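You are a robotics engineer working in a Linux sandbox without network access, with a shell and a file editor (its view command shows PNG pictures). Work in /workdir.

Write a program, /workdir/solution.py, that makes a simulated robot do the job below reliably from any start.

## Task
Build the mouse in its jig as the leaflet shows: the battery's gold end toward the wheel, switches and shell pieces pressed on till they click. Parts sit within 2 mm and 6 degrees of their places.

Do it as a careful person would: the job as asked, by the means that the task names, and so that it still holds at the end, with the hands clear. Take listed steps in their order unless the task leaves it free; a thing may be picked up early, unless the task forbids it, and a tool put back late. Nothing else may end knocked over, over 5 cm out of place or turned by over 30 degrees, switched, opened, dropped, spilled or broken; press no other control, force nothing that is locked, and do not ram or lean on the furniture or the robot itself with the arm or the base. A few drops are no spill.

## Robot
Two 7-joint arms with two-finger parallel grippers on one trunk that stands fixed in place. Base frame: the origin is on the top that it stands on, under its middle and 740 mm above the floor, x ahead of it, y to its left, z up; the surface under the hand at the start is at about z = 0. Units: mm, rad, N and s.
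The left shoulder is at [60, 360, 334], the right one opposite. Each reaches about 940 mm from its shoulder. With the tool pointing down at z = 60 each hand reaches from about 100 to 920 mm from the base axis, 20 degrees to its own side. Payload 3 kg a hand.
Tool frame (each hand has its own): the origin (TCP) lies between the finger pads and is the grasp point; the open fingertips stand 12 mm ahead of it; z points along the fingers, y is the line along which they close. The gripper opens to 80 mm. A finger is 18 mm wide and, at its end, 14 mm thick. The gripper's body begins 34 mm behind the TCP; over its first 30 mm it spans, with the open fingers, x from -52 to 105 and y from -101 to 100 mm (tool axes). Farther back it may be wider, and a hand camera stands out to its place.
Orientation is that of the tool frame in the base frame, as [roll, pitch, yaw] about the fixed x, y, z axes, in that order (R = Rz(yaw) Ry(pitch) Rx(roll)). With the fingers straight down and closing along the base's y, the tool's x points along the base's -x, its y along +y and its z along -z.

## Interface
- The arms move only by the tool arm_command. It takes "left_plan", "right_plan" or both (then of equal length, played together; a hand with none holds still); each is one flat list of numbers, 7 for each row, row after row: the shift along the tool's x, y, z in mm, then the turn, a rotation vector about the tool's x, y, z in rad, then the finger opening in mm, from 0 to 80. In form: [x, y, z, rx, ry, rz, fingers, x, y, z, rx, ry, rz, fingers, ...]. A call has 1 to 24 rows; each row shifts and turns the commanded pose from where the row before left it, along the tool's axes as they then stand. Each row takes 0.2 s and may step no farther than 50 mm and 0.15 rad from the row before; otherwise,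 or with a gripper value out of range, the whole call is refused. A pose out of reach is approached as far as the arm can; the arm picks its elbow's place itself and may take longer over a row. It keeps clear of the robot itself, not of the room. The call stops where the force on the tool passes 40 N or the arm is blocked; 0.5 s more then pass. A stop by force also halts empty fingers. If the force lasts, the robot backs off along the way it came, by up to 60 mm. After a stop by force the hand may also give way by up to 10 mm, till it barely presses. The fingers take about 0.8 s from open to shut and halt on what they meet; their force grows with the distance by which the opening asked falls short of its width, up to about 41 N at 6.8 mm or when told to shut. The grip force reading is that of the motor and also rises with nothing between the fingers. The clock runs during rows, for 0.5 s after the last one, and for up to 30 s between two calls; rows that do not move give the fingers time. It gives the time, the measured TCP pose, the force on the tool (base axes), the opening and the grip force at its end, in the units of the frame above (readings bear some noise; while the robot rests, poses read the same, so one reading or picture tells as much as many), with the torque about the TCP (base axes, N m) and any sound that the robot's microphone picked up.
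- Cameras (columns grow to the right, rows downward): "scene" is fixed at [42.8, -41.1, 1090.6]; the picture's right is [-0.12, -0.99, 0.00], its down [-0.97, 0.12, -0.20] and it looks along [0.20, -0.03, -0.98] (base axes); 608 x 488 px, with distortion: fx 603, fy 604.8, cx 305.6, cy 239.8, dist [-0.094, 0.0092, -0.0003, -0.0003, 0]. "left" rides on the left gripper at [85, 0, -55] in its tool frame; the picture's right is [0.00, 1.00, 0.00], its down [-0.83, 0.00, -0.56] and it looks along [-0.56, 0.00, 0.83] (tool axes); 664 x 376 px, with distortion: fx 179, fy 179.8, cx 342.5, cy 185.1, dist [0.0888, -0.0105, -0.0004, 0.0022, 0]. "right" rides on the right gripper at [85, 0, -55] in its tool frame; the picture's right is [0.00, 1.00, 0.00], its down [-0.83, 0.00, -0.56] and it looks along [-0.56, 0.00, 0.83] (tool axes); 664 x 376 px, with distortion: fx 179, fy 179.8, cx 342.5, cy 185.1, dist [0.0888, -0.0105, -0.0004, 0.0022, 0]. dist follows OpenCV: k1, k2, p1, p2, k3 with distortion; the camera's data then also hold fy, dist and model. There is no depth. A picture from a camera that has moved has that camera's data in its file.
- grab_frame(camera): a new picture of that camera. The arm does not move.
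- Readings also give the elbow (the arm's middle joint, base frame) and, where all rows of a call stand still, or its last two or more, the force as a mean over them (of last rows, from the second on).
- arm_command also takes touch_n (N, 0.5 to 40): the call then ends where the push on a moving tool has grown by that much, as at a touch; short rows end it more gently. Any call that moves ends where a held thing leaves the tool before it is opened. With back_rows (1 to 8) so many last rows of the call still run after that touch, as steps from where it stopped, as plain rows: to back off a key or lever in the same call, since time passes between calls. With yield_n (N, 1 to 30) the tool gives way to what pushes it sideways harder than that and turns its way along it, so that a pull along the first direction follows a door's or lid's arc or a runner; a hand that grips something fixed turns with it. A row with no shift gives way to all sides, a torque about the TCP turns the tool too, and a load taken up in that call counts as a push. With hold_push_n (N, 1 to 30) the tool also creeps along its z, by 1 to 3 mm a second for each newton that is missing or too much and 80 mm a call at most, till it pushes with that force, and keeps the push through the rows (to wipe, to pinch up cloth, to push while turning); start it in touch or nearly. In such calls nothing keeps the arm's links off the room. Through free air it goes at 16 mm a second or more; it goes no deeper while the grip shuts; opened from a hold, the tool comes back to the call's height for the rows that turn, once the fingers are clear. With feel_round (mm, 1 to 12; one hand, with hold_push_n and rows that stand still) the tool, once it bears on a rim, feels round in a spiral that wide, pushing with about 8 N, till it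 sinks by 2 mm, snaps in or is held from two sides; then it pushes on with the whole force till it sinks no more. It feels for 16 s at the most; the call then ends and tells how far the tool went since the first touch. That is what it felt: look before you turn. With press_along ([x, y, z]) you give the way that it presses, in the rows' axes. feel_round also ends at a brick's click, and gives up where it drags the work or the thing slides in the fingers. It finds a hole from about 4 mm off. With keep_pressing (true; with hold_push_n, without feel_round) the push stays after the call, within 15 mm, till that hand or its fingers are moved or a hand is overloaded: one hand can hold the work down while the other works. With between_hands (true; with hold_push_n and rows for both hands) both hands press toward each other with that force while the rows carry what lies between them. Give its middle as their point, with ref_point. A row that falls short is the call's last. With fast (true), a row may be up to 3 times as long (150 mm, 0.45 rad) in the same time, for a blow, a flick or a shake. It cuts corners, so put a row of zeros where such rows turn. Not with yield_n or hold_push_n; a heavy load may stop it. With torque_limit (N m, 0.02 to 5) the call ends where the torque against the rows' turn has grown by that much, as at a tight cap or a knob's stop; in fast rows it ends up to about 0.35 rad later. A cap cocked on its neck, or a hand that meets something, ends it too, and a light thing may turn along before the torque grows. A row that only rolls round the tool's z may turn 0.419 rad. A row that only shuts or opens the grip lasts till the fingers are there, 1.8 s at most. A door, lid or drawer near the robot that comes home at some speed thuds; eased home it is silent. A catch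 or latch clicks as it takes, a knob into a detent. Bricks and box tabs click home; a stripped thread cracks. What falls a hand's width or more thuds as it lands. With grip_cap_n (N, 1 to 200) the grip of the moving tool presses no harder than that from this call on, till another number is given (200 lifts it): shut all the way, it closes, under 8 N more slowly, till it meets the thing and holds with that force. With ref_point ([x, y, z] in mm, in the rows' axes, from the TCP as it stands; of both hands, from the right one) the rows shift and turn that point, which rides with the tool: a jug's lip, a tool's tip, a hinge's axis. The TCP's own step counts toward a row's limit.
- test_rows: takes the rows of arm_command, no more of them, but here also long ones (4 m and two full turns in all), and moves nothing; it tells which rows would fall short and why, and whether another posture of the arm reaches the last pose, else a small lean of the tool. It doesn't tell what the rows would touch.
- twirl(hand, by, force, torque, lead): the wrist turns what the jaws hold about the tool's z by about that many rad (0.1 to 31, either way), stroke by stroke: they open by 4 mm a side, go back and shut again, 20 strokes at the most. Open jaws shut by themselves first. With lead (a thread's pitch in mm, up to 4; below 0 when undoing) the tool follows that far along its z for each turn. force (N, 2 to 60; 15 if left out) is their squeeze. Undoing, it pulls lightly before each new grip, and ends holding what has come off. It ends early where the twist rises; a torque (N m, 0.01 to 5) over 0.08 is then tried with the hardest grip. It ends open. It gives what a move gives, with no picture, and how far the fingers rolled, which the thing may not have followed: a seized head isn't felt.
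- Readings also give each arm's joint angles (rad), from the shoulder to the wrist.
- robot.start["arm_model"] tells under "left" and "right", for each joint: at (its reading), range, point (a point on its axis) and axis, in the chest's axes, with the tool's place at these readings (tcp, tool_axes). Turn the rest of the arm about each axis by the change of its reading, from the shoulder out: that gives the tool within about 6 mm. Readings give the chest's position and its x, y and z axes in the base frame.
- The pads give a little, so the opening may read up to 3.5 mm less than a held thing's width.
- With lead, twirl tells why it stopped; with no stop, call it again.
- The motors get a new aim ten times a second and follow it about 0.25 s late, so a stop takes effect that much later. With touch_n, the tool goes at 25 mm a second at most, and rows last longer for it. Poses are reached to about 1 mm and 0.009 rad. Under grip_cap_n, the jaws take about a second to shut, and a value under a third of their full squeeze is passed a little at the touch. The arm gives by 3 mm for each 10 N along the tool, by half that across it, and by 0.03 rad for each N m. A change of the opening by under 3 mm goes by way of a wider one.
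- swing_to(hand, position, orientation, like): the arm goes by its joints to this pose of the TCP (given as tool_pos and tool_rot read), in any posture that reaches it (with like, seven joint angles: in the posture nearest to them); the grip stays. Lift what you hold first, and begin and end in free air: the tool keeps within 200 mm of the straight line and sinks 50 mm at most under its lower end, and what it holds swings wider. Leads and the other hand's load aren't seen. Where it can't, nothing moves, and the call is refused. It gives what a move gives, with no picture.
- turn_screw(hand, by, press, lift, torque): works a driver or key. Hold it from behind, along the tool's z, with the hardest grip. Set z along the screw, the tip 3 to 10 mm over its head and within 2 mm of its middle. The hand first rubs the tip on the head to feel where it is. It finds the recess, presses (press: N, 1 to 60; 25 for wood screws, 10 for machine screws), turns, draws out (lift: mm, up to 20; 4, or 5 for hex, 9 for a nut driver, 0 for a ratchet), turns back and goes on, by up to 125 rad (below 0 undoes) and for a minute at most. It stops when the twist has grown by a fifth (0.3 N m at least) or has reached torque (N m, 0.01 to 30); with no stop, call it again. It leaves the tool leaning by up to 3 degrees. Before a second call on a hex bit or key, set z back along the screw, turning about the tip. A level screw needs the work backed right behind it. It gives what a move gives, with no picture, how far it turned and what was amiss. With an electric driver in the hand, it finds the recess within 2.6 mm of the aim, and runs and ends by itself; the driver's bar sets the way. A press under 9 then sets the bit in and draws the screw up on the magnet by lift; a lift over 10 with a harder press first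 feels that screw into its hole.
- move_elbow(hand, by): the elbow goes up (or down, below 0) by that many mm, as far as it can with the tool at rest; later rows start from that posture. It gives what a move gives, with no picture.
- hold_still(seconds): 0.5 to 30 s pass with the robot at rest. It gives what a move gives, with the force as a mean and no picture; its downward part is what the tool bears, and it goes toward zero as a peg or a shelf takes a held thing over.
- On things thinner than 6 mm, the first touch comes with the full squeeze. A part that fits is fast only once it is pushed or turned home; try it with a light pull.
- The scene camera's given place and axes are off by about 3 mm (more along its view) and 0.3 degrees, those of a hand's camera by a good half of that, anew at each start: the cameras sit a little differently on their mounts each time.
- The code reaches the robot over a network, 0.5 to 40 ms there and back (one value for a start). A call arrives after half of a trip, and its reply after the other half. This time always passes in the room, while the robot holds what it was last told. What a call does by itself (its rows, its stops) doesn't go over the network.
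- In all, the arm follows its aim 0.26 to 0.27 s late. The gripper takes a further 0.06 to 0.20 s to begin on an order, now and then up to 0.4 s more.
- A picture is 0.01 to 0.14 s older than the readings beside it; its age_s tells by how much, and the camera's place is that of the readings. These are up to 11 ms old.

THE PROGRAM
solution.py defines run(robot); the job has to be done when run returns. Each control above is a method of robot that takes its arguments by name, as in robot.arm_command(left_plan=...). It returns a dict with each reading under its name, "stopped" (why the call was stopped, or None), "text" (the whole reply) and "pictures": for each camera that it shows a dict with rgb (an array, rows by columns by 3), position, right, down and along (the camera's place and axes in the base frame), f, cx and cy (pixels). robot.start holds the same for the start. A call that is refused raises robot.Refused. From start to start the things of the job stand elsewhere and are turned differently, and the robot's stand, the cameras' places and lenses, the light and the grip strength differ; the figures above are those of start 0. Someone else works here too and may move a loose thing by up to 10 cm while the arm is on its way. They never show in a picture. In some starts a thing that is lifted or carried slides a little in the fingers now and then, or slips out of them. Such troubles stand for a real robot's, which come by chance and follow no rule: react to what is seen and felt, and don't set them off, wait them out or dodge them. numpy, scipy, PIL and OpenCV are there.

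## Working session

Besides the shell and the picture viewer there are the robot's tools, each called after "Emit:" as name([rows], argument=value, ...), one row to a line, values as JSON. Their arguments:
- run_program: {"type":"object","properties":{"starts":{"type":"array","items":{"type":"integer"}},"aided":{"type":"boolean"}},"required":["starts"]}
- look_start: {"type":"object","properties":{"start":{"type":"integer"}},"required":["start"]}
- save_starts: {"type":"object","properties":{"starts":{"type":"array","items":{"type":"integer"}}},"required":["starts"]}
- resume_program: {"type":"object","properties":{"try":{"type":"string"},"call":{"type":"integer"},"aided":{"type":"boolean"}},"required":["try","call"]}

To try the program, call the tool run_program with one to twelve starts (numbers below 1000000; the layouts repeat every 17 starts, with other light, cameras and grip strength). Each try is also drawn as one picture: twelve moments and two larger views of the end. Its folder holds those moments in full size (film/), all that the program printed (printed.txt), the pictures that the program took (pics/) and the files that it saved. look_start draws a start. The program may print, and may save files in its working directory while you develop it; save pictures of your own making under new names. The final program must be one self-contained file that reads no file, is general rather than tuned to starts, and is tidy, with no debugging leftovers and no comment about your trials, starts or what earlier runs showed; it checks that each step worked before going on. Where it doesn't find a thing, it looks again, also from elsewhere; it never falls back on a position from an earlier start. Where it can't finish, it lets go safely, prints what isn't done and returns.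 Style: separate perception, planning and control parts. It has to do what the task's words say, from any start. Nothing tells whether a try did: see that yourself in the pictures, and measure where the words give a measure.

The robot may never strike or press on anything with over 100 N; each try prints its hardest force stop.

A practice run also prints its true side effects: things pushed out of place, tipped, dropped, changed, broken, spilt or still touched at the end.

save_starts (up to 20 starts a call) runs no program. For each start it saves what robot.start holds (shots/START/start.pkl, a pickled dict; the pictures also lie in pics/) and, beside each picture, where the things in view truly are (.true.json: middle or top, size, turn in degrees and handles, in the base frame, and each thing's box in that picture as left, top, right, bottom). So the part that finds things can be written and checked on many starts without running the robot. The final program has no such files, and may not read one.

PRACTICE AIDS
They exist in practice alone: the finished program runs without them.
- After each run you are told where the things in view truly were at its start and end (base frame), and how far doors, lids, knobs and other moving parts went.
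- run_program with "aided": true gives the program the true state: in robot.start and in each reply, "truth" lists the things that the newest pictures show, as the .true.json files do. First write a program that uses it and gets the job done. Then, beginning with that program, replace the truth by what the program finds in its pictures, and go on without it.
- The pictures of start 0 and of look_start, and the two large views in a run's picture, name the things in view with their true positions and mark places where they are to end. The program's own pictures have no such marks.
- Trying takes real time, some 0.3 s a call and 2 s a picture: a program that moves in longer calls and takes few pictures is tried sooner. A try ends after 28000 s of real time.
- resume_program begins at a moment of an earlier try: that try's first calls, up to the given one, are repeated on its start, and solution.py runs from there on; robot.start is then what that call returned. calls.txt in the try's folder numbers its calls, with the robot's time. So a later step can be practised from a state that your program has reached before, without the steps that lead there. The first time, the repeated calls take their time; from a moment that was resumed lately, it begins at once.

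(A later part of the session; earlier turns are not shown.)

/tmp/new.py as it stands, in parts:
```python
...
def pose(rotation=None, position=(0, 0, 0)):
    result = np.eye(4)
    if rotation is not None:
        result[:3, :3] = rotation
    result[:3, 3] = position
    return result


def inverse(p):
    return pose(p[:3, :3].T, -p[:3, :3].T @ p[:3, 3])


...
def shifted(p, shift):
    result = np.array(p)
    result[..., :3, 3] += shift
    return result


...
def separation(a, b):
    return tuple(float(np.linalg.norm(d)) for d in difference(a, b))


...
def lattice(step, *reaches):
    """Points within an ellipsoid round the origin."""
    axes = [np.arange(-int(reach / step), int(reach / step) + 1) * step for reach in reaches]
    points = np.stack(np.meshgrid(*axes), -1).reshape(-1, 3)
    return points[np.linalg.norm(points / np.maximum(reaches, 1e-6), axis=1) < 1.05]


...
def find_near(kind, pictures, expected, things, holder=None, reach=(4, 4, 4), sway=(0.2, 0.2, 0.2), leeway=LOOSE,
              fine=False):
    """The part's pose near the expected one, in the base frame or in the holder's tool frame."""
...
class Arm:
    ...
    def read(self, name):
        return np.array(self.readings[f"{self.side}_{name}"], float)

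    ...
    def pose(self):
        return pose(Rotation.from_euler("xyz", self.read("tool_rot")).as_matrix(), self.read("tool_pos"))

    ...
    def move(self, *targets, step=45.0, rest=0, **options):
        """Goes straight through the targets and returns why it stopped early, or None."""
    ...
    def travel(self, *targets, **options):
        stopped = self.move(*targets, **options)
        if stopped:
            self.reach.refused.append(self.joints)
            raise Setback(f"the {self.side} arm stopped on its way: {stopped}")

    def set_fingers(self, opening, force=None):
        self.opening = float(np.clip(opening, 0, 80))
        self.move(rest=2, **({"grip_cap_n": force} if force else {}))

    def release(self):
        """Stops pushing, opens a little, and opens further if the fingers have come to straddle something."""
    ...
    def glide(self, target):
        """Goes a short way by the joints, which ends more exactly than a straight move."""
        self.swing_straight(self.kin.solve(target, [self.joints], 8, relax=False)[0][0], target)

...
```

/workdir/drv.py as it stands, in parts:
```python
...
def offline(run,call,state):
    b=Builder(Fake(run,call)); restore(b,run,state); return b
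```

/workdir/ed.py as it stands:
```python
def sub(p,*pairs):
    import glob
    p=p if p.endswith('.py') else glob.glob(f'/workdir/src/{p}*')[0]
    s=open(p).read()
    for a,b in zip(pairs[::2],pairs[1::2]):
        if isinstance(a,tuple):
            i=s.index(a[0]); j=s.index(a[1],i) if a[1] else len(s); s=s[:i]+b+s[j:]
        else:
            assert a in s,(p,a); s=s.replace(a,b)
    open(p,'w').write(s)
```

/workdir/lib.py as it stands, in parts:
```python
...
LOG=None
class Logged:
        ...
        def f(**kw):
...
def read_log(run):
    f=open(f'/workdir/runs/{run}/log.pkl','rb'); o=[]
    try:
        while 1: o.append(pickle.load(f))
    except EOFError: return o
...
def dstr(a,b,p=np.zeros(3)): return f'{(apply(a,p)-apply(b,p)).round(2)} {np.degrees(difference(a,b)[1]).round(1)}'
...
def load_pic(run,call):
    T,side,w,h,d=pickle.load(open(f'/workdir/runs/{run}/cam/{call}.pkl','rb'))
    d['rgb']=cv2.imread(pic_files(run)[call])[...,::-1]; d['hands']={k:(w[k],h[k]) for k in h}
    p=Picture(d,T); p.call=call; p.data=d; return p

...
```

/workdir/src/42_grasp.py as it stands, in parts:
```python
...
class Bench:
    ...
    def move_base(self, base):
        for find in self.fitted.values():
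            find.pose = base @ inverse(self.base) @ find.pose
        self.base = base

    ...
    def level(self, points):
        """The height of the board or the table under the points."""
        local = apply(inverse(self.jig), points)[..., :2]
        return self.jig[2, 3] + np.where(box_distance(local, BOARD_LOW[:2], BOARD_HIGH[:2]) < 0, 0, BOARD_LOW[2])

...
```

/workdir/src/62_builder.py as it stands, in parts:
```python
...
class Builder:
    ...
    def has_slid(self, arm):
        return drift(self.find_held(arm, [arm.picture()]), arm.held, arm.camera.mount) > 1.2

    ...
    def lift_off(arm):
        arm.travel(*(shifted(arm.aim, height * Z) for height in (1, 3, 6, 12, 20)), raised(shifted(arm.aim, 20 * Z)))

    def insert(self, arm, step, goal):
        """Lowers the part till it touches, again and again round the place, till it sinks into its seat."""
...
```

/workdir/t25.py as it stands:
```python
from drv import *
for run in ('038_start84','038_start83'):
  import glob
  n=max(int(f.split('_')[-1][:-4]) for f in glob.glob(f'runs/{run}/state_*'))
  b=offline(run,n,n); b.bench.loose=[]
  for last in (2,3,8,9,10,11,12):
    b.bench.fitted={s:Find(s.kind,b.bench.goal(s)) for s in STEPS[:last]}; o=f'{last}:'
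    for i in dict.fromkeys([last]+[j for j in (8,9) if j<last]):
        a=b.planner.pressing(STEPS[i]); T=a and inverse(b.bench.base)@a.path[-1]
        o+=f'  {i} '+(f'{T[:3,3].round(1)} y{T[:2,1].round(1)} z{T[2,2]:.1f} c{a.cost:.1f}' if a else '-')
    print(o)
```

```bash
cd /workdir && cat > e.py <<'E'
from ed import sub
sub('44',"lattice(1.5, 15, 15, 0)","lattice(1.3, 15, 15, 0)",
"((8.1, 13.1), (10, 15))","((7.5, 12.5), (10, 15))",
"slack=0 if part else 0.7","slack=0.7")
sub('15',"""    down `berth` behind its place and goes in turned by `cant`, and the fingers keep a further `margin` from them.
""","""    down `berth` behind its place and goes in turned by `cant`, and the fingers keep a further `margin` from them.
    Drawing it back by `tuck` frees its front end from what it may rest on.
""",
"    margin: float = 0.0\n","    margin: float = 0.0\n    tuck: float = 0.0\n",
"(0, -25.1, FLOOR + 7), (0, 0, 0), 11, 7, 5.2, doubt=(0.3, 2))","(0, -25.3, FLOOR + 7), (0, 0, 0), 11, 7, 5.2, doubt=(0.3, 2), tuck=2)")
sub('24',"RESTING = LOOSE * (1, 1, 0.04, 0.01, 0.01, 1)\n","RESTING = LOOSE * (1, 1, 0.04, 0.01, 0.01, 1)\nSLIDING = np.array([1, 1, 0.01, 1e-4, 1e-4, 0.03])\n")
sub('42',"""    def known(self, kind):""","""    def move_board(self, motion):
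        for find in self.loose:
            if self.level(find.centre) > self.jig[2, 3] - 1:
                find.pose, find.sure = motion @ find.pose, False
        self.jig = motion @ self.jig
        self.move_base(motion @ self.base)

    def known(self, kind):""")
sub('61',"""            mouse = find_near(self.bench.mouse(), pictures, self.bench.base, others, reach=(3, 3, 0), sway=(0, 0, 0.031),
                              leeway=(1, 1, 0.01, 1e-4, 1e-4, 0.03), fine=True)""",
"""            mouse = find_near(self.bench.mouse(), pictures, self.bench.base, others, reach=(3, 3, 0), sway=(0, 0, 0.031),
                              leeway=SLIDING, fine=True)""",
"""    def look(self, target, merit, distance):""","""    def follow_board(self):
        \"\"\"Sees by the mouse whether the work board has been pushed, with all that lies on it.\"\"\"
        base, picture = self.bench.base, self.look(self.bench.base[:3, 3], from_above, FAR)
        mouse = find_near(self.bench.mouse(), [picture], base, [], reach=(50, 50, 0), sway=(0, 0, 0.2),
                          leeway=SLIDING * (50, 50, 1, 1, 1, 5))
        print('  board', LOG.n, dstr(mouse.pose, base), round(mouse.quality, 2))
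        if mouse.quality > 0.9 and separation(mouse.pose, base)[0] > 3:
            self.bench.move_board(mouse.pose @ inverse(base))

    def look(self, target, merit, distance):""")
sub('60',"GRIP = 25.0\nPUSH = 12.0\n","GRIP = 25.0\nPUSH = 12.0\nGENTLE = 7.0\n")
sub('62',"arm.set_fingers(0, GRIP)","arm.set_fingers(0, GENTLE if approach.makeshift else GRIP)",
"""        arm.travel(shifted(goal, self.bench.base[:3, :3] @ (0, -step.berth, step.lead + 8)) @ inverse(arm.held.pose), rest=1)
""","""        hover = shifted(goal, self.bench.base[:3, :3] @ (0, -step.berth, max(step.lead, 7) + 8)) @ inverse(arm.held.pose)
        arm.travel(hover, rest=1)
""",
"""        snaps = self.ear.snaps
        self.insert(arm, step, goal)
""","""        arm.glide(shifted(hover, -2 * Z))
        snaps = self.ear.snaps
        self.insert(arm, step, goal)
""",
"""        self.placed.add(step)
        arm.release()
        self.lift_off(arm)
""","""        self.tuck(arm, step, 0.7)
        self.placed.add(step)
        arm.release()
        self.lift_off(arm)

    def tuck(self, arm, step, rise=0.0):
        if step.tuck:
            start = shifted(arm.aim, rise * Z)
            arm.move(start, shifted(start, -step.tuck * self.bench.base[:3, 1]), step=0.5, rest=1, touch_n=3 if rise else GENTLE)
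            print('   tuck', (arm.pose - start)[:3, 3] @ self.bench.base[:3, :3], arm.force)
""",
"touch_n=PUSH if step.clicks else PUSH / 2)","touch_n=PUSH if step.kind in (SWITCH, *SHELLS) else GENTLE)\n        self.tuck(arm, step)",
"""        if step not in self.placed:
""","""        if self.unsettled:
            self.unsettled = False
            self.scout.follow_board()
        if step not in self.placed:
""",
"""        \"\"\"Brings both hands into free air.\"\"\"
""","""        \"\"\"Brings both hands into free air.\"\"\"
        self.unsettled = True
""",
"        self.stumbles = 0\n\n    def pick","        self.stumbles = 0\n        self.unsettled = False\n\n    def pick")
E
python e.py && python t25.py; cat > t32.py <<'E'
from drv import *
import glob
run='039_start102'
calls=sorted(int(f.split('/')[-1][:-4]) for f in glob.glob(f'runs/{run}/cam/*'))
L=read_log(run); g=[i for i,x in enumerate(L,1) if x[0]=='grab_frame']
files=sorted((f for f in glob.glob(f'/workdir/runs/{run}/pics/*.png') if '/000_' not in f),key=lambda f:int(f.split('/')[-1].split('_')[0]))
print(len(g),len(files))
lib.pic_files=lambda r:dict(zip(g,files))
open(f'runs/{run}/calls.txt','w').write(''.join(f'{i} {x[0]}\n' for i,x in enumerate(L,1)))
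b=offline(run,340,340)
for c in [c for c in calls if 300<c<500]:
    p=load_pic(run,c)
    if np.linalg.norm((p.pose-b.bench.base)[:2,3])<90:
        t=time.process_time(); m=find_near(b.bench.mouse(),[p],b.bench.base,[],reach=(50,50,0),sway=(0,0,.2),leeway=SLIDING*(50,50,1,1,1,5))
        print(c,p.pose[:3,3].round(),dstr(m.pose,b.bench.base),round(m.quality,2),round(time.process_time()-t,1))
E
python t32.py
```

```text
2:  2 [-18.6  37.   32.2] y[-0.  1.] z-1.0 c0.6
3:  3 [18.6 37.  32.2] y[-0.  1.] z-1.0 c0.6
8:  8 [ 0.  23.2 49.6] y[ 1. -0.] z-1.0 c0.6
9:  9 [ 0.  54.6 39.1] y[ 1. -0.] z-1.0 c1.4  8 [ 0.  23.2 49.6] y[ 1. -0.] z-1.0 c0.6
10:  10 [-32.5  19.8  45. ] y[ 1. -0.] z-1.0 c2.4  8 [ 0.  23.2 49.6] y[ 1. -0.] z-1.0 c0.6  9 [ 0.  54.6 39.1] y[ 1. -0.] z-1.0 c1.4
11:  11 [31.2 20.9 45.6] y[ 1. -0.] z-1.0 c2.2  8 [ 5.2 28.4 49.6] y[-0.  1.] z-1.0 c1.0  9 [ 5.3 59.8 39.1] y[0. 1.] z-1.0 c1.7
12:  12 [ 0.  -5.  51.9] y[ 1. -0.] z-1.0 c0.5  8 [-9.5 18.9 55.7] y[-0.8  0.5] z-0.9 c3.8  9 [ 0.8 58.  43.9] y[0.5 0.8] z-0.9 c4.0
2:  2 [-18.6  37.   32.2] y[ 0. -1.] z-1.0 c0.7
3:  3 [18.6 38.3 32.2] y[ 0. -1.] z-1.0 c0.8
8:  8 [-1.3 23.2 49.6] y[ 1. -0.] z-1.0 c0.7
9:  9 [-0.  54.6 39.1] y[ 1. -0.] z-1.0 c1.5  8 [-1.3 23.2 49.6] y[ 1. -0.] z-1.0 c0.7
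10:  10 [-31.2  19.7  45.6] y[ 1. -0.] z-1.0 c2.3  8 [-1.3 23.2 49.6] y[ 1. -0.] z-1.0 c0.7  9 [-0.  54.6 39.1] y[ 1. -0.] z-1.0 c1.5
11:  11 [26.  24.9 45.9] y[-0. -1.] z-1.0 c2.5  8 [ 5.2 28.4 49.6] y[ 0. -1.] z-1.0 c1.1  9 [ 5.2 59.8 39.1] y[-0. -1.] z-1.0 c1.8
12:  12 [ 0.  -5.  51.9] y[ 1. -0.] z-1.0 c0.7  8 [ 9.  18.9 55.7] y[0.8 0.5] z-0.9 c3.7  9 [ 8.2 52.4 43.9] y[ 0.9 -0.1] z-0.9 c3.9
181 181
305 [283. -96. 110.] [ 0.03  0.02 -0.01] [-0.  -0.  -0.2] 1.59 1.4
311 [ 198. -108.  112.] [ 0.17 -0.03  0.  ] [ 0.   0.  -0.2] 1.19 0.9
314 [309. -91.  94.] [-0.22  0.09 -0.  ] [-0.   0.  -0.2] 1.39 1.2
321 [283. -96. 110.] [-0.11 -0.   -0.01] [-0.  -0.  -0.1] 1.57 1.2
327 [ 199. -108.  111.] [ 0.06 -0.1  -0.  ] [ 0.   0.  -0.1] 1.19 0.9
330 [309. -92.  94.] [ 0.03  0.19 -0.01] [-0.   0.  -0.2] 1.37 1.3
334 [ 210. -165.  128.] [ 0.07 -0.07 -0.  ] [ 0.   0.  -0.3] 0.99 0.5
342 [189. -70. 121.] [16.06 -0.33 -0.  ] [ 0.  -0.  -0.7] 1.07 0.7
345 [ 243. -163.  139.] [15.91 -0.71  0.  ] [ 0.   0.  -0.2] 0.84 0.6
347 [ 222. -120.  188.] [15.69 -0.53 -0.  ] [0.  0.  0.1] 1.02 0.5
374 [314. -69. 121.] [ 0.31 -0.79  0.  ] [-0.   0.   0.4] 0.24 4.0
398 [ 238. -163.  119.] [17.43 -0.49 -0.  ] [ 0.   0.  -0.4] 1.27 3.6
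401 [ 299. -119.   90.] [ 4.03  0.1  -0.  ] [ 0.  -0.  -6.3] 0.43 3.7
413 [ 288. -104.  119.] [ 0.44  0.66 -0.  ] [-0.  -0.  -0.5] 0.49 3.8
489 [245. -53. 108.] [16.   -0.05 -0.  ] [-0.  -0.  -0.1] 0.91 3.1
492 [237. -86. 193.] [15.59 -0.23  0.  ] [ 0.  -0.  -0.8] 0.93 0.6
```

```bash
cd /workdir && cat > e.py <<'E'
from ed import sub
sub('44',"[part], slack=0.7)","[part], slack=0.3 if part else 0.7)")
sub('61',"from_above, FAR)\n        mouse","from_above, 150)\n        mouse","mouse.quality > 0.9 and","mouse.quality > 0.7 and")
E
python e.py; python t25.py | grep -E "^(9|1[012])"; for f in runs/03[3-9]_*/out.txt; do awk -v f=${f:5:12} '/^[0-9]+ /{b=($3=="button");k=$2} /held [23]/{w=$NF} b&&/hover/{h=1;printf "\n%s %s w%s ",f,substr(k,1,1),w;next} h&&/held 1|poke|!!/{printf "%s |",$0} /base/{h=0}' $f; done | sed -E 's/ +/ /g; s/\[ /[/g; s/ \]/]/g; s/held 1//; s/poke//g' | cut -c1-170
```

```text
9:  9 [ 0.  54.6 39.1] y[ 1. -0.] z-1.0 c1.4  8 [ 0.  23.2 49.6] y[ 1. -0.] z-1.0 c0.6
10:  10 [-32.5  19.8  45. ] y[ 1. -0.] z-1.0 c2.4  8 [ 0.  23.2 49.6] y[ 1. -0.] z-1.0 c0.6  9 [ 0.  54.6 39.1] y[ 1. -0.] z-1.0 c1.6
11:  11 [31.2 20.9 45.6] y[ 1. -0.] z-1.0 c2.2  8 [ 5.2 28.4 49.6] y[-0.  1.] z-1.0 c1.0  9 [ 5.3 59.8 39.1] y[0. 1.] z-1.0 c2.0
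12:  12 [ 0.  -5.  51.9] y[ 1. -0.] z-1.0 c0.5  8 [-9.5 18.9 55.7] y[-0.8  0.5] z-0.9 c3.8  9 [ 0.8 58.  43.9] y[0.5 0.8] z-0.9 c4.0
9:  9 [-0.  54.6 39.1] y[ 1. -0.] z-1.0 c1.5  8 [-1.3 23.2 49.6] y[ 1. -0.] z-1.0 c0.8
10:  10 [-31.2  19.7  45.6] y[ 1. -0.] z-1.0 c2.3  8 [-1.3 23.2 49.6] y[ 1. -0.] z-1.0 c0.8  9 [-0.  54.6 39.1] y[ 1. -0.] z-1.0 c1.7
11:  11 [26.  24.9 45.9] y[-0. -1.] z-1.0 c2.5  8 [ 5.2 28.4 49.6] y[ 0. -1.] z-1.0 c1.2  9 [ 5.2 59.8 39.1] y[-0. -1.] z-1.0 c2.0
12:  12 [ 0.  -5.  51.9] y[ 1. -0.] z-1.0 c0.7  8 [ 9.  18.9 55.7] y[0.8 0.5] z-0.9 c3.8  9 [ 5.2 56.2 43.9] y[0.8 0.4] z-0.9 c4.0

033_start66/ l w53.7  [-0.12 -0.15 -0.33] [-1.1 -1.7 0.8] 30 0.19 53.7 |  [0.19 -0.16 9.38] False 53.7 |  [0.08 0.35 5.18] False 53.7 |
033_start66/ r w53.0  [-0.05 0.27 0.18] [0. -1.4 -0.3] 30 0.18 53.0 |  [-0.08 -0.88 4.78] False 53.0 |
033_start67/ l w54.2  [-0.07 -0.03 0.37] [-0.1 0.1 0.3] 40 0.4 54.2 |  [0.27 0.4 5.1] False 54.2 |
033_start67/ r w54.4  [0.14 0.21 0.19] [0.3 0.5 -0.1] 110 0.69 54.4 |  [-0.24 0.21 6.4] False 54.4 |
033_start68/ l w54.3  [0.03 -0.12 0.38] [0.5 -0.3 0.7] 38 0.41 54.3 |  [0.05 0.38 10.77] False 54.3 |  [-0.22 0.46 7.28] False 54.3 |
033_start68/ r w54.2  [0.12 -0.04 0.02] [-0.1 -0.1 -0.2] 60 0.37 54.2 |  [0.27 0.61 10.86] False 54.2 |  [0.8 -0.37 11.16] False 54.2 |  [-0.06 1.79 6.58] False 54.3 |
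033_start69/ l w52.7  [0.18 -0.15 0.01] [-0. -1.3 1.2] 106 1.05 52.7 |  [-0.06 0.2 9.94] False 52.7 |  [-0.27 -0.28 9.55] False 50.7 |  [-4.88 4.47 17.88] False 10.9 |  [
033_start69/ l w54.0  [0.08 0.11 0.23] [0.4 0.2 -0.1] 32 0.34 54.0 |  [-0.15 -0.08 4.32] False 54.0 |
033_start69/ r w53.7  [0.02 -0.14 0.41] [-0.6 0.6 0.3] 51 0.51 53.7 |  [-0.01 -0.01 5.32] False 53.7 |
033_start71/ l w54.0  [-0.52 -0.22 0.17] [-0.8 1. 1.1] 35 0.39 54.0 |  [-0.4 1.12 10.61] False 54.0 |  [0.63 -0.39 10.21] False 54.0 |  [0.24 0.27 10.17] False 54.0 |  [0
033_start71/ r w54.3  [0.1 -0.02 0.29] [0.3 0.2 0.1] 34 0.34 54.3 |  [-0.97 0.38 4.18] False 54.3 |
033_start72/ l w53.4  [0.56 0.15 0.83] [0.7 0.3 -0.2] 30 0.31 53.4 |  [0.22 0.26 4.62] False 53.4 |
033_start72/ r w53.6  [0.37 0. 0.15] [-0.2 -0.5 0.3] 14 0.15 53.6 |  [-0.31 0.21 9.5] False 53.6 |  [0.19 0. 5.] False 53.6 |
033_start73/ l w54.3  [-0.65 -0.56 0.45] [1.3 1. -0.6] -1 -0.01 54.3 |  [-0.35 0.37 10.39] False 54.3 |  [-0.21 -0.04 10.5] False 54.3 |  [-0.41 0.06 10.] False 54.3 |  [
033_start73/ r w54.3  [0.61 -0.03 0.47] [0.1 -0.1 -0.] 20 0.2 54.3 |  [-0.31 0.4 4.64] False 54.3 |
033_start79/ l w54.3  [0.25 -0.03 0.17] [-1. -4.2 0.2] 45 0.3 54.3 |  [-0.6 0.44 6.56] False 54.3 |
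035_start100 l w54.1  [-0.02 0.16 -0.58] [-0.7 -2. 0.5] 28 0.17 54.1 |  [-0.17 -0.24 6.51] 4 0 54.1 |
035_start100 r w54.2  [-0.36 -0.28 -0.83] [-1.2 -0.1 2.2] 62 0.42 54.2 |  [0.33 0.25 9.46] 5 0 54.2 |  [-0.54 0.56 6.44] 5 0 54.2 |
035_start75/ l w54.5  [0.17 0.01 0.17] [-0.1 0.7 0.5] 77 0.78 54.5 |  [-0.02 0.22 7.12] 4 0 54.5 |
035_start75/ r w54.0  [0.1 0.05 0.04] [0.2 -0.4 0.1] 101 0.66 54.0 |  [-0.59 -0.49 7.] 5 0 54.0 |
035_start76/ l w54.2  [-0.12 -0.02 -0.22] [0.2 -1.4 0.5] 81 0.77 54.2 |  [0.05 0.22 6.24] 4 0 54.2 |
035_start76/ r w54.0  [0.05 0.03 0.31] [-0. 0.5 -0.1] 41 0.43 54.0 |  [0.16 -0.16 7.36] 5 0 54.0 |
035_start77/ l w54.2  [-0.27 0.17 -0.42] [-0.9 -1.8 0.1] 48 0.31 54.2 |  [-0.41 -0.66 6.73] 4 0 54.2 |
035_start77/ r w54.1  [0.06 0.01 0.15] [0.1 0.3 -0.2] 42 0.45 54.1 |  [0.69 -0.07 6.95] 5 0 54.1 |
035_start91/ l w54.0  [0.07 0.07 0.16] [0.1 0.2 -0.3] 22 0.14 54.0 |  [-0.57 0. 6.55] 4 0 54.0 |
035_start91/ r w53.9  [0.06 0.19 -0.14] [0.6 -0.6 -0.4] 56 0.36 53.9 |  [0.11 0.79 6.59] 5 0 53.9 |
035_start96/ l w54.4  [-0.15 0.17 -0.32] [-0.6 -1.4 0.1] 15 0.1 54.4 |  [0.16 0.56 6.58] 4 0 54.4 |
035_start96/ r w54.2  [-0.13 -0.24 -0.56] [1.5 -2.2 -0.3] 41 0.26 54.2 |  [0.59 -0.19 10.17] 5 0 54.2 |  [0.01 0.27 6.83] 5 0 54.2 |
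038_start108 l w54.1  [-0.03 0.1 0.04] [0.2 -0.3 0.2] 100 0.64 54.1 |  [-1.08 -0.61 10.36] 4 0 54.1 |  [0.69 -0.03 7.76] 4 0 54.1 |
038_start108 r w53.9  [0.04 0.04 -0.13] [0.1 -0.6 -0.4] 99 0.65 53.9 |  [-0.07 0.17 6.62] 5 0 53.9 |
038_start83/ l w54.2  [-0.27 0.14 -0.59] [-1.2 -1. 1.8] 113 0.76 54.1 |  [0.16 0.43 6.9] 4 0 54.1 |
038_start83/ r w54.3  [0.11 0.33 0.25] [-0.4 0.1 0.] 89 0.94 54.3 |  [-0.19 0.32 9.62] 5 0 54.3 |  [0.12 -0.08 10.42] 5 0 54.3 |  [-0.38 -0.08 10.02] 5 0 54.3 |  [0.35 0.
038_start84/ l w54.2  [0.33 -0.06 0.36] [0.2 0.2 0.2] 85 0.87 54.0 |  [-0.08 -0.27 6.48] 4 0 54.0 |
038_start84/ r w54.2  [-0.27 0.06 -0.42] [1.5 -2. -0.2] 126 0.84 54.2 |  [-0.38 -0.26 6.73] 5 0 54.2 |
038_start84/ r w53.9  [0.2 0.42 0.15] [0.1 0.3 -0.3] 118 0.75 53.9 |  [0.27 0.1 6.31] 7 3 53.9 |
038_start84/ r w54.0  [0.32 -0.23 0.18] [-0.5 0.6 -0.2] 110 0.71 54.0 |  [0.59 0.41 5.93] 9 5 54.0 |
038_start84/ r w54.3  [0.12 0.41 0.08] [0.2 -0.1 -0.4] 117 0.73 54.3 |  [0.41 -0.45 6.59] 10 6 54.3 |
038_start99/ l w54.2  [-0. -0.13 0.35] [0.5 0. -0.1] 88 0.9 54.2 |  [0.02 0.16 9.6] 4 0 54.2 |  [-0.36 -0.4 6.2] 4 0 54.2 |
038_start99/ r w54.0  [-0.02 0.36 0.21] [0.1 0. -0.4] 106 0.68 54.0 |  [-0.11 0.05 6.85] 5 0 54.0 |
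039_start110 l w54.1  [0.14 0.09 -0.2] [0.3 -2.2 0.5] 102 1.08 54.0 |  [0.05 0.42 9.81] 8 5 54.0 |  [-0.17 -0.07 9.69] 8 5 54.0 |  [0.3 0.07 6.64] 8 5 54.0 |
039_start110 l w53.3  [-0.35 -0.25 -0.91] [-0.3 -3.6 0.7] 107 1.03 53.3 |  [-0.91 0.72 14.51] 10 6 53.4 |
039_start130 l w54.4  [0.14 -0.08 0.06] [-0.1 0.1 -0.1] 116 0.78 54.4 |  [-0.01 -0.05 9.78] 4 0 54.4 |  [0.48 -0.86 6.18] 4 0 54.4 |
039_start130 r w54.2  [0.08 0.01 0.03] [0.2 -0.1 0.] 118 0.77 54.2 |  [-0.11 -0.35 9.65] 5 0 54.2 |  [0.59 -0.36 6.35] 5 0 54.2 |
039_start94/ l w54.0  [0.22 -0.15 0.14] [-1.8 -3.3 0.9] 116 1.05 53.5 |  [0.11 1.23 7.92] 4 1 53.5 |
```

```bash
cd /workdir && cat > e.py <<'E'
from ed import sub
sub('62',"""        arm = approach.arm
        goal = twin""","""        arm, width = approach.arm, approach.arm.width
        goal = twin""",
"""        if self.has_slid(arm):
            raise""","""        if self.has_slid(arm) or abs(arm.width - width) > 0.35:
            raise""")
E
python e.py; cat build.py; python build.py /tmp/b.py; cat > lint.py <<'E'
import ast,sys,re,collections
s=open(sys.argv[1]).read(); t=ast.parse(s)
use=collections.Counter()
for n in ast.walk(t):
    if isinstance(n,ast.Name) and isinstance(n.ctx,ast.Load): use[n.id]+=1
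    if isinstance(n,ast.Attribute) and isinstance(n.ctx,ast.Load): use[n.attr]+=1
for n in ast.walk(t):
    if isinstance(n,(ast.FunctionDef,ast.ClassDef)) and not use[n.name] and n.name[:2]!='__': print('unused def',n.name)
    if isinstance(n,ast.Attribute) and isinstance(n.ctx,ast.Store) and not use[n.attr]: print('unused attr',n.attr)
    if isinstance(n,ast.Name) and isinstance(n.ctx,ast.Store) and not use[n.id] and n.id!='_': print('unused name',n.id)
    if isinstance(n,ast.alias) and not use[n.asname or n.name]: print('unused import',n.name)
    if isinstance(n,ast.ExceptHandler) and n.name and not any(isinstance(m,ast.Name) and m.id==n.name for m in ast.walk(n)): print('unused as',n.lineno)
    if isinstance(n,ast.FunctionDef):
        L={m.id for m in ast.walk(n) if isinstance(m,ast.Name) and isinstance(m.ctx,ast.Load)}
        S={m.id for m in ast.walk(n) if isinstance(m,ast.Name) and isinstance(m.ctx,ast.Store)}|{a.arg for a in n.args.args}
        if S-L-{'_','self'}: print('unused local',n.name,S-L-{'_','self'})
for i,l in enumerate(s.split('\n'),1):
    if len(l)>int(sys.argv[2]): print(i,len(l),l.strip())
print(sum(len(l)>120 for l in s.split('\n')),'over 120')
E
python lint.py /tmp/b.py 128
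```

```text
"""Concatenates src/*.py into the final one-file program, without the development prints."""
import glob, re, sys, ast
parts = []
for f in sorted(glob.glob('/workdir/src/*.py')):
    lines = [l for l in open(f).read().rstrip('\n').split('\n') if not re.match(r"\s*print\(('|LOG)", l)]
    parts.append('\n'.join(lines))
text = '\n\n\n'.join(parts) + '\n'
tree = ast.parse(text)
L = text.split('\n')
for node in ast.walk(tree):
    if isinstance(node, ast.ExceptHandler) and node.name and not any(isinstance(n, ast.Name) and n.id == node.name for b in node.body for n in ast.walk(b)):
        L[node.lineno - 1] = L[node.lineno - 1].replace(f' as {node.name}:', ':')
text = '\n'.join(L)
assert not re.search(r'\b(LOG|dstr|pstr|dump|clock|truly)\(|LOG\.', text)
compile(text, 'x', 'exec')
open(sys.argv[1] if len(sys.argv) > 1 else '/workdir/final.py', 'w').write(text)
print(len(L), 'lines; longest', max(map(len, L)), '; over 130:', sum(len(l) > 130 for l in L))
2837 lines; longest 160 ; over 130: 22
325 131 holds = [Hold((side * 18.8, 14.5, 10), 10 * Y), Hold((side * 19.4, 14.5, 7.5), 10 * Y), Hold((side * 19.5, 14.5, 3.5), 10 * Y),
327 130 Hold((side * 16, 30.5, 13), (side * -21, 51, 0), 0, 0.8), Hold((side * 17, 30.5, 13), (side * -13, 53, 0), 0.2, 0.8)]
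333 131 [Hold((0, 0, 14), 5 * Y), Hold((0, 0, 14.6), 12 * X, 0.6), Hold((0, 0, 2), 12 * Y, 0.5), Hold((0, 0, 2), 18 * X, 0.5)],
336 136 [Hold((0, 34, 12), 14 * X), Hold((0, 34, 14), 10 * Y, 0.4), Hold((0, 29, 1), 44 * X, 0.5), Hold((0, 13, 1), 26 * X, 0.6),
341 130 WHEEL = Kind("wheel", 0.4, Shape([prism(circle(0, 0, 11.6, 28), -3.5, 3.5, DARK, 0), prism(circle(0, 0, 8.7), -3.6, 3.6, GREY, 0),
343 131 [Hold((0, 0, 7.5), 7 * X), Hold((0, 0, 0), 23 * Y, 0.5)], [a @ b for a in spins(X, 12) for b in spins(Z, 2)], X, 0.45)
353 136 NOSE = Kind("nose strip", 0.4, nose_shape(), [Hold((0, 54.1, 10), 9 * X, 0.1), Hold((0, 53, 17), 9 * X), Hold((0, 50, 23), 9 * X, 0.1)],
356 139 COVER = Kind("palm cover", 0.57, cover_shape(), [Hold((0, -4, 13), 56 * X), Hold((-19, -5, 6), 6 * Y, 0.3), Hold((19, -5, 6), 6 * Y, 0.3)])
419 132 ((20, -14, -90), (100, 14, -66)), ((73, -17, -75), (100, 17, -47)), ((85, -17, -88), (114, 17, -56))], float)
437 129 points = np.array(list(itertools.product(*map(np.linspace, low, high, np.ceil((high - low) / spacing).astype(int) + 1))))
483 129 return (hue * ramp(tone[..., 0], darkest - 0.3, darkest) * ramp(tone[..., 0], brightest + 0.3, brightest)).astype(np.float32)
503 130 grey, brown = (cKDTree(tone[:, 1:]).query_ball_point(tints + tint, 0.045, return_length=True) for tint in (0, BOARD_TINT))
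1145 133 found.append(Spot(self.camera, points, self.tone[pixels], np.minimum(oddness[pixels] - 0.12, 0.6) / (1 + 9 * at_corner)))
1167 129 finds = [find for find in finds if find.quality > 0.4 and self.accounts_for(find, spot) and self.bench.is_possible(find)]
1200 132 leads = [(min(spot.weight / 60, 1) + max(map(spot.promise, kinds)), spot) for ground in self.maps for spot in ground.spots()
1396 132 detours = sum(np.linalg.norm(tools[2:] - tools[i], axis=1) + 60 * np.abs(vias - end).max(1) for i, end in enumerate((a, b)))
1428 160 core = local[(np.hypot(local[:, 0], local[:, 2]) < max(2 + reach / 6, np.hypot(local[:, 0], local[:, 2]).min() + 1)) & (np.abs(local[:, 1]) < reach), 1]
1463 133 apart = [np.maximum(np.maximum(a[0] - b[1], b[0] - a[1]), 0) for a, b in ([span(v, side) for side in sides] for v in (x, z))]
1506 129 middles = np.float32(axes @ a.mean(1).T)[..., None], np.float32(local @ b.mean(1).T + axes @ relative[:, :3, 3:])[:, :, None]
1507 131 halves = np.float32(np.abs(axes) @ np.ptp(a, axis=1).T)[..., None], np.float32(np.abs(local) @ np.ptp(b, axis=1).T)[:, :, None]
1763 139 aims = np.array([pose(turn(X * up) @ turn(Y * aside)) for up, aside in ((-0.3, 0), (-0.3, 0.55), (-0.3, -0.55), (0.05, 0), (-0.5, 0))])
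1794 131 room = np.minimum(bench.room.distance(ends + 80 * Z), 130) + np.minimum(skins_of(bench.scenery([find])).query(ends)[0], 30)
1864 139 return free, grasps.widths + RELEASE * (1 + (wide < narrow)), np.minimum(wide, narrow) + grasps.costs + 0.6 * leaning(grasps.poses)
1896 130 found = [pick for arm in self.arms for pick in self.picks(arm, find, options, openings, costs + seats[arm].costs[number])]
1980 135 relays.costs += [self.takings(giver.other, *hold, step).costs.min(initial=np.inf) for hold in zip(relays.poses, relays.widths)]
1999 129 arm, [way_to_seat(tool) for tool in tools[chosen]], costs[chosen] + 0.001 * np.linalg.norm(foot - arm.pose[:3, 3]))])
2066 140 rays = apply(held.pose, thinned(shape.skin, shape.radius / 3))[:, None, None] + ASPECTS[:, None] * np.geomspace(2, 100, 14)[:, None]
2083 135 tools, costs = map(np.concatenate, zip(*(camera_tools(target, distance + further, directions, merit(directions) + further / 70)
2463 136 places = [place for place in apply(self.bench.base, lattice(20, 30, 60, 0)) if has_colours(pictures[0], place + DECK * Z, kind)]
2464 130 for place, height in itertools.product(sorted(places, key=lambda place: np.linalg.norm(place - self.last_seen)), (4, 15)):
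2502 136 find = find_near(step.kind, self.mouse_pictures, part.pose, things, reach=(1, 1, 0), sway=(0, 0, 0), leeway=RESTING)
2572 131 find = find_near(arm.held.kind, pictures, arm.held.pose, self.bench.things(), arm.side, (4, 2, 4), (0.1, 0.4, 0.1), leeway)
2700 129 arm.move(start, shifted(start, -step.tuck * self.bench.base[:3, 1]), step=0.5, rest=1, touch_n=3 if rise else GENTLE)
80 over 120
```

```bash
cd /workdir && cat src/00_head.py | head -40; grep -n "^# " src/*.py | grep -v "====" 
```

```text
"""Builds the wireless mouse in its jig with a two-armed robot."""

import contextlib
import functools
import itertools
from dataclasses import astuple, dataclass, field, replace

import cv2
import numpy as np
from scipy import ndimage
from scipy.optimize import least_squares
from scipy.spatial import ConvexHull, cKDTree
from scipy.spatial.transform import Rotation


# =============================================================================
# GEOMETRY (millimetres and radians; a pose is a 4 x 4 matrix)
# =============================================================================

X, Y, Z = np.eye(3)
DOWN = np.diag([-1.0, 1.0, -1.0])


def unit(v):
    v = np.asarray(v, float)
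    return v / np.maximum(np.linalg.norm(v, axis=-1, keepdims=True), 1e-12)


def turn(vector):
    return Rotation.from_rotvec(vector).as_matrix()


def turn_vector(matrix):
    return Rotation.from_matrix(matrix).as_rotvec()


def pose(rotation=None, position=(0, 0, 0)):
    result = np.eye(4)
    if rotation is not None:
        result[:3, :3] = rotation
src/00_head.py:17:# GEOMETRY (millimetres and radians; a pose is a 4 x 4 matrix)
src/15_parts.py:2:# MODELS: the parts, the work board and the hand
src/15_parts.py:3:# (mouse frame: origin on the board under the base's middle, y toward the nose, z up)
src/20_view.py:2:# PERCEPTION: cameras, drawing shapes, and fitting them to pictures
src/20_view.py:13:# Each colour's tint, and the least and most brightness that it has beside the work board's.
src/40_kin.py:2:# PLANNING: postures of the arms and ways between them
src/60_arm.py:2:# CONTROL: moving the arms
src/61_scout.py:2:# CONTROL: looking for things
src/61_scout.py:7:# The hand's heading and lean, and where the jig then lies in the tool frame.
src/62_builder.py:2:# CONTROL: building the mouse
```

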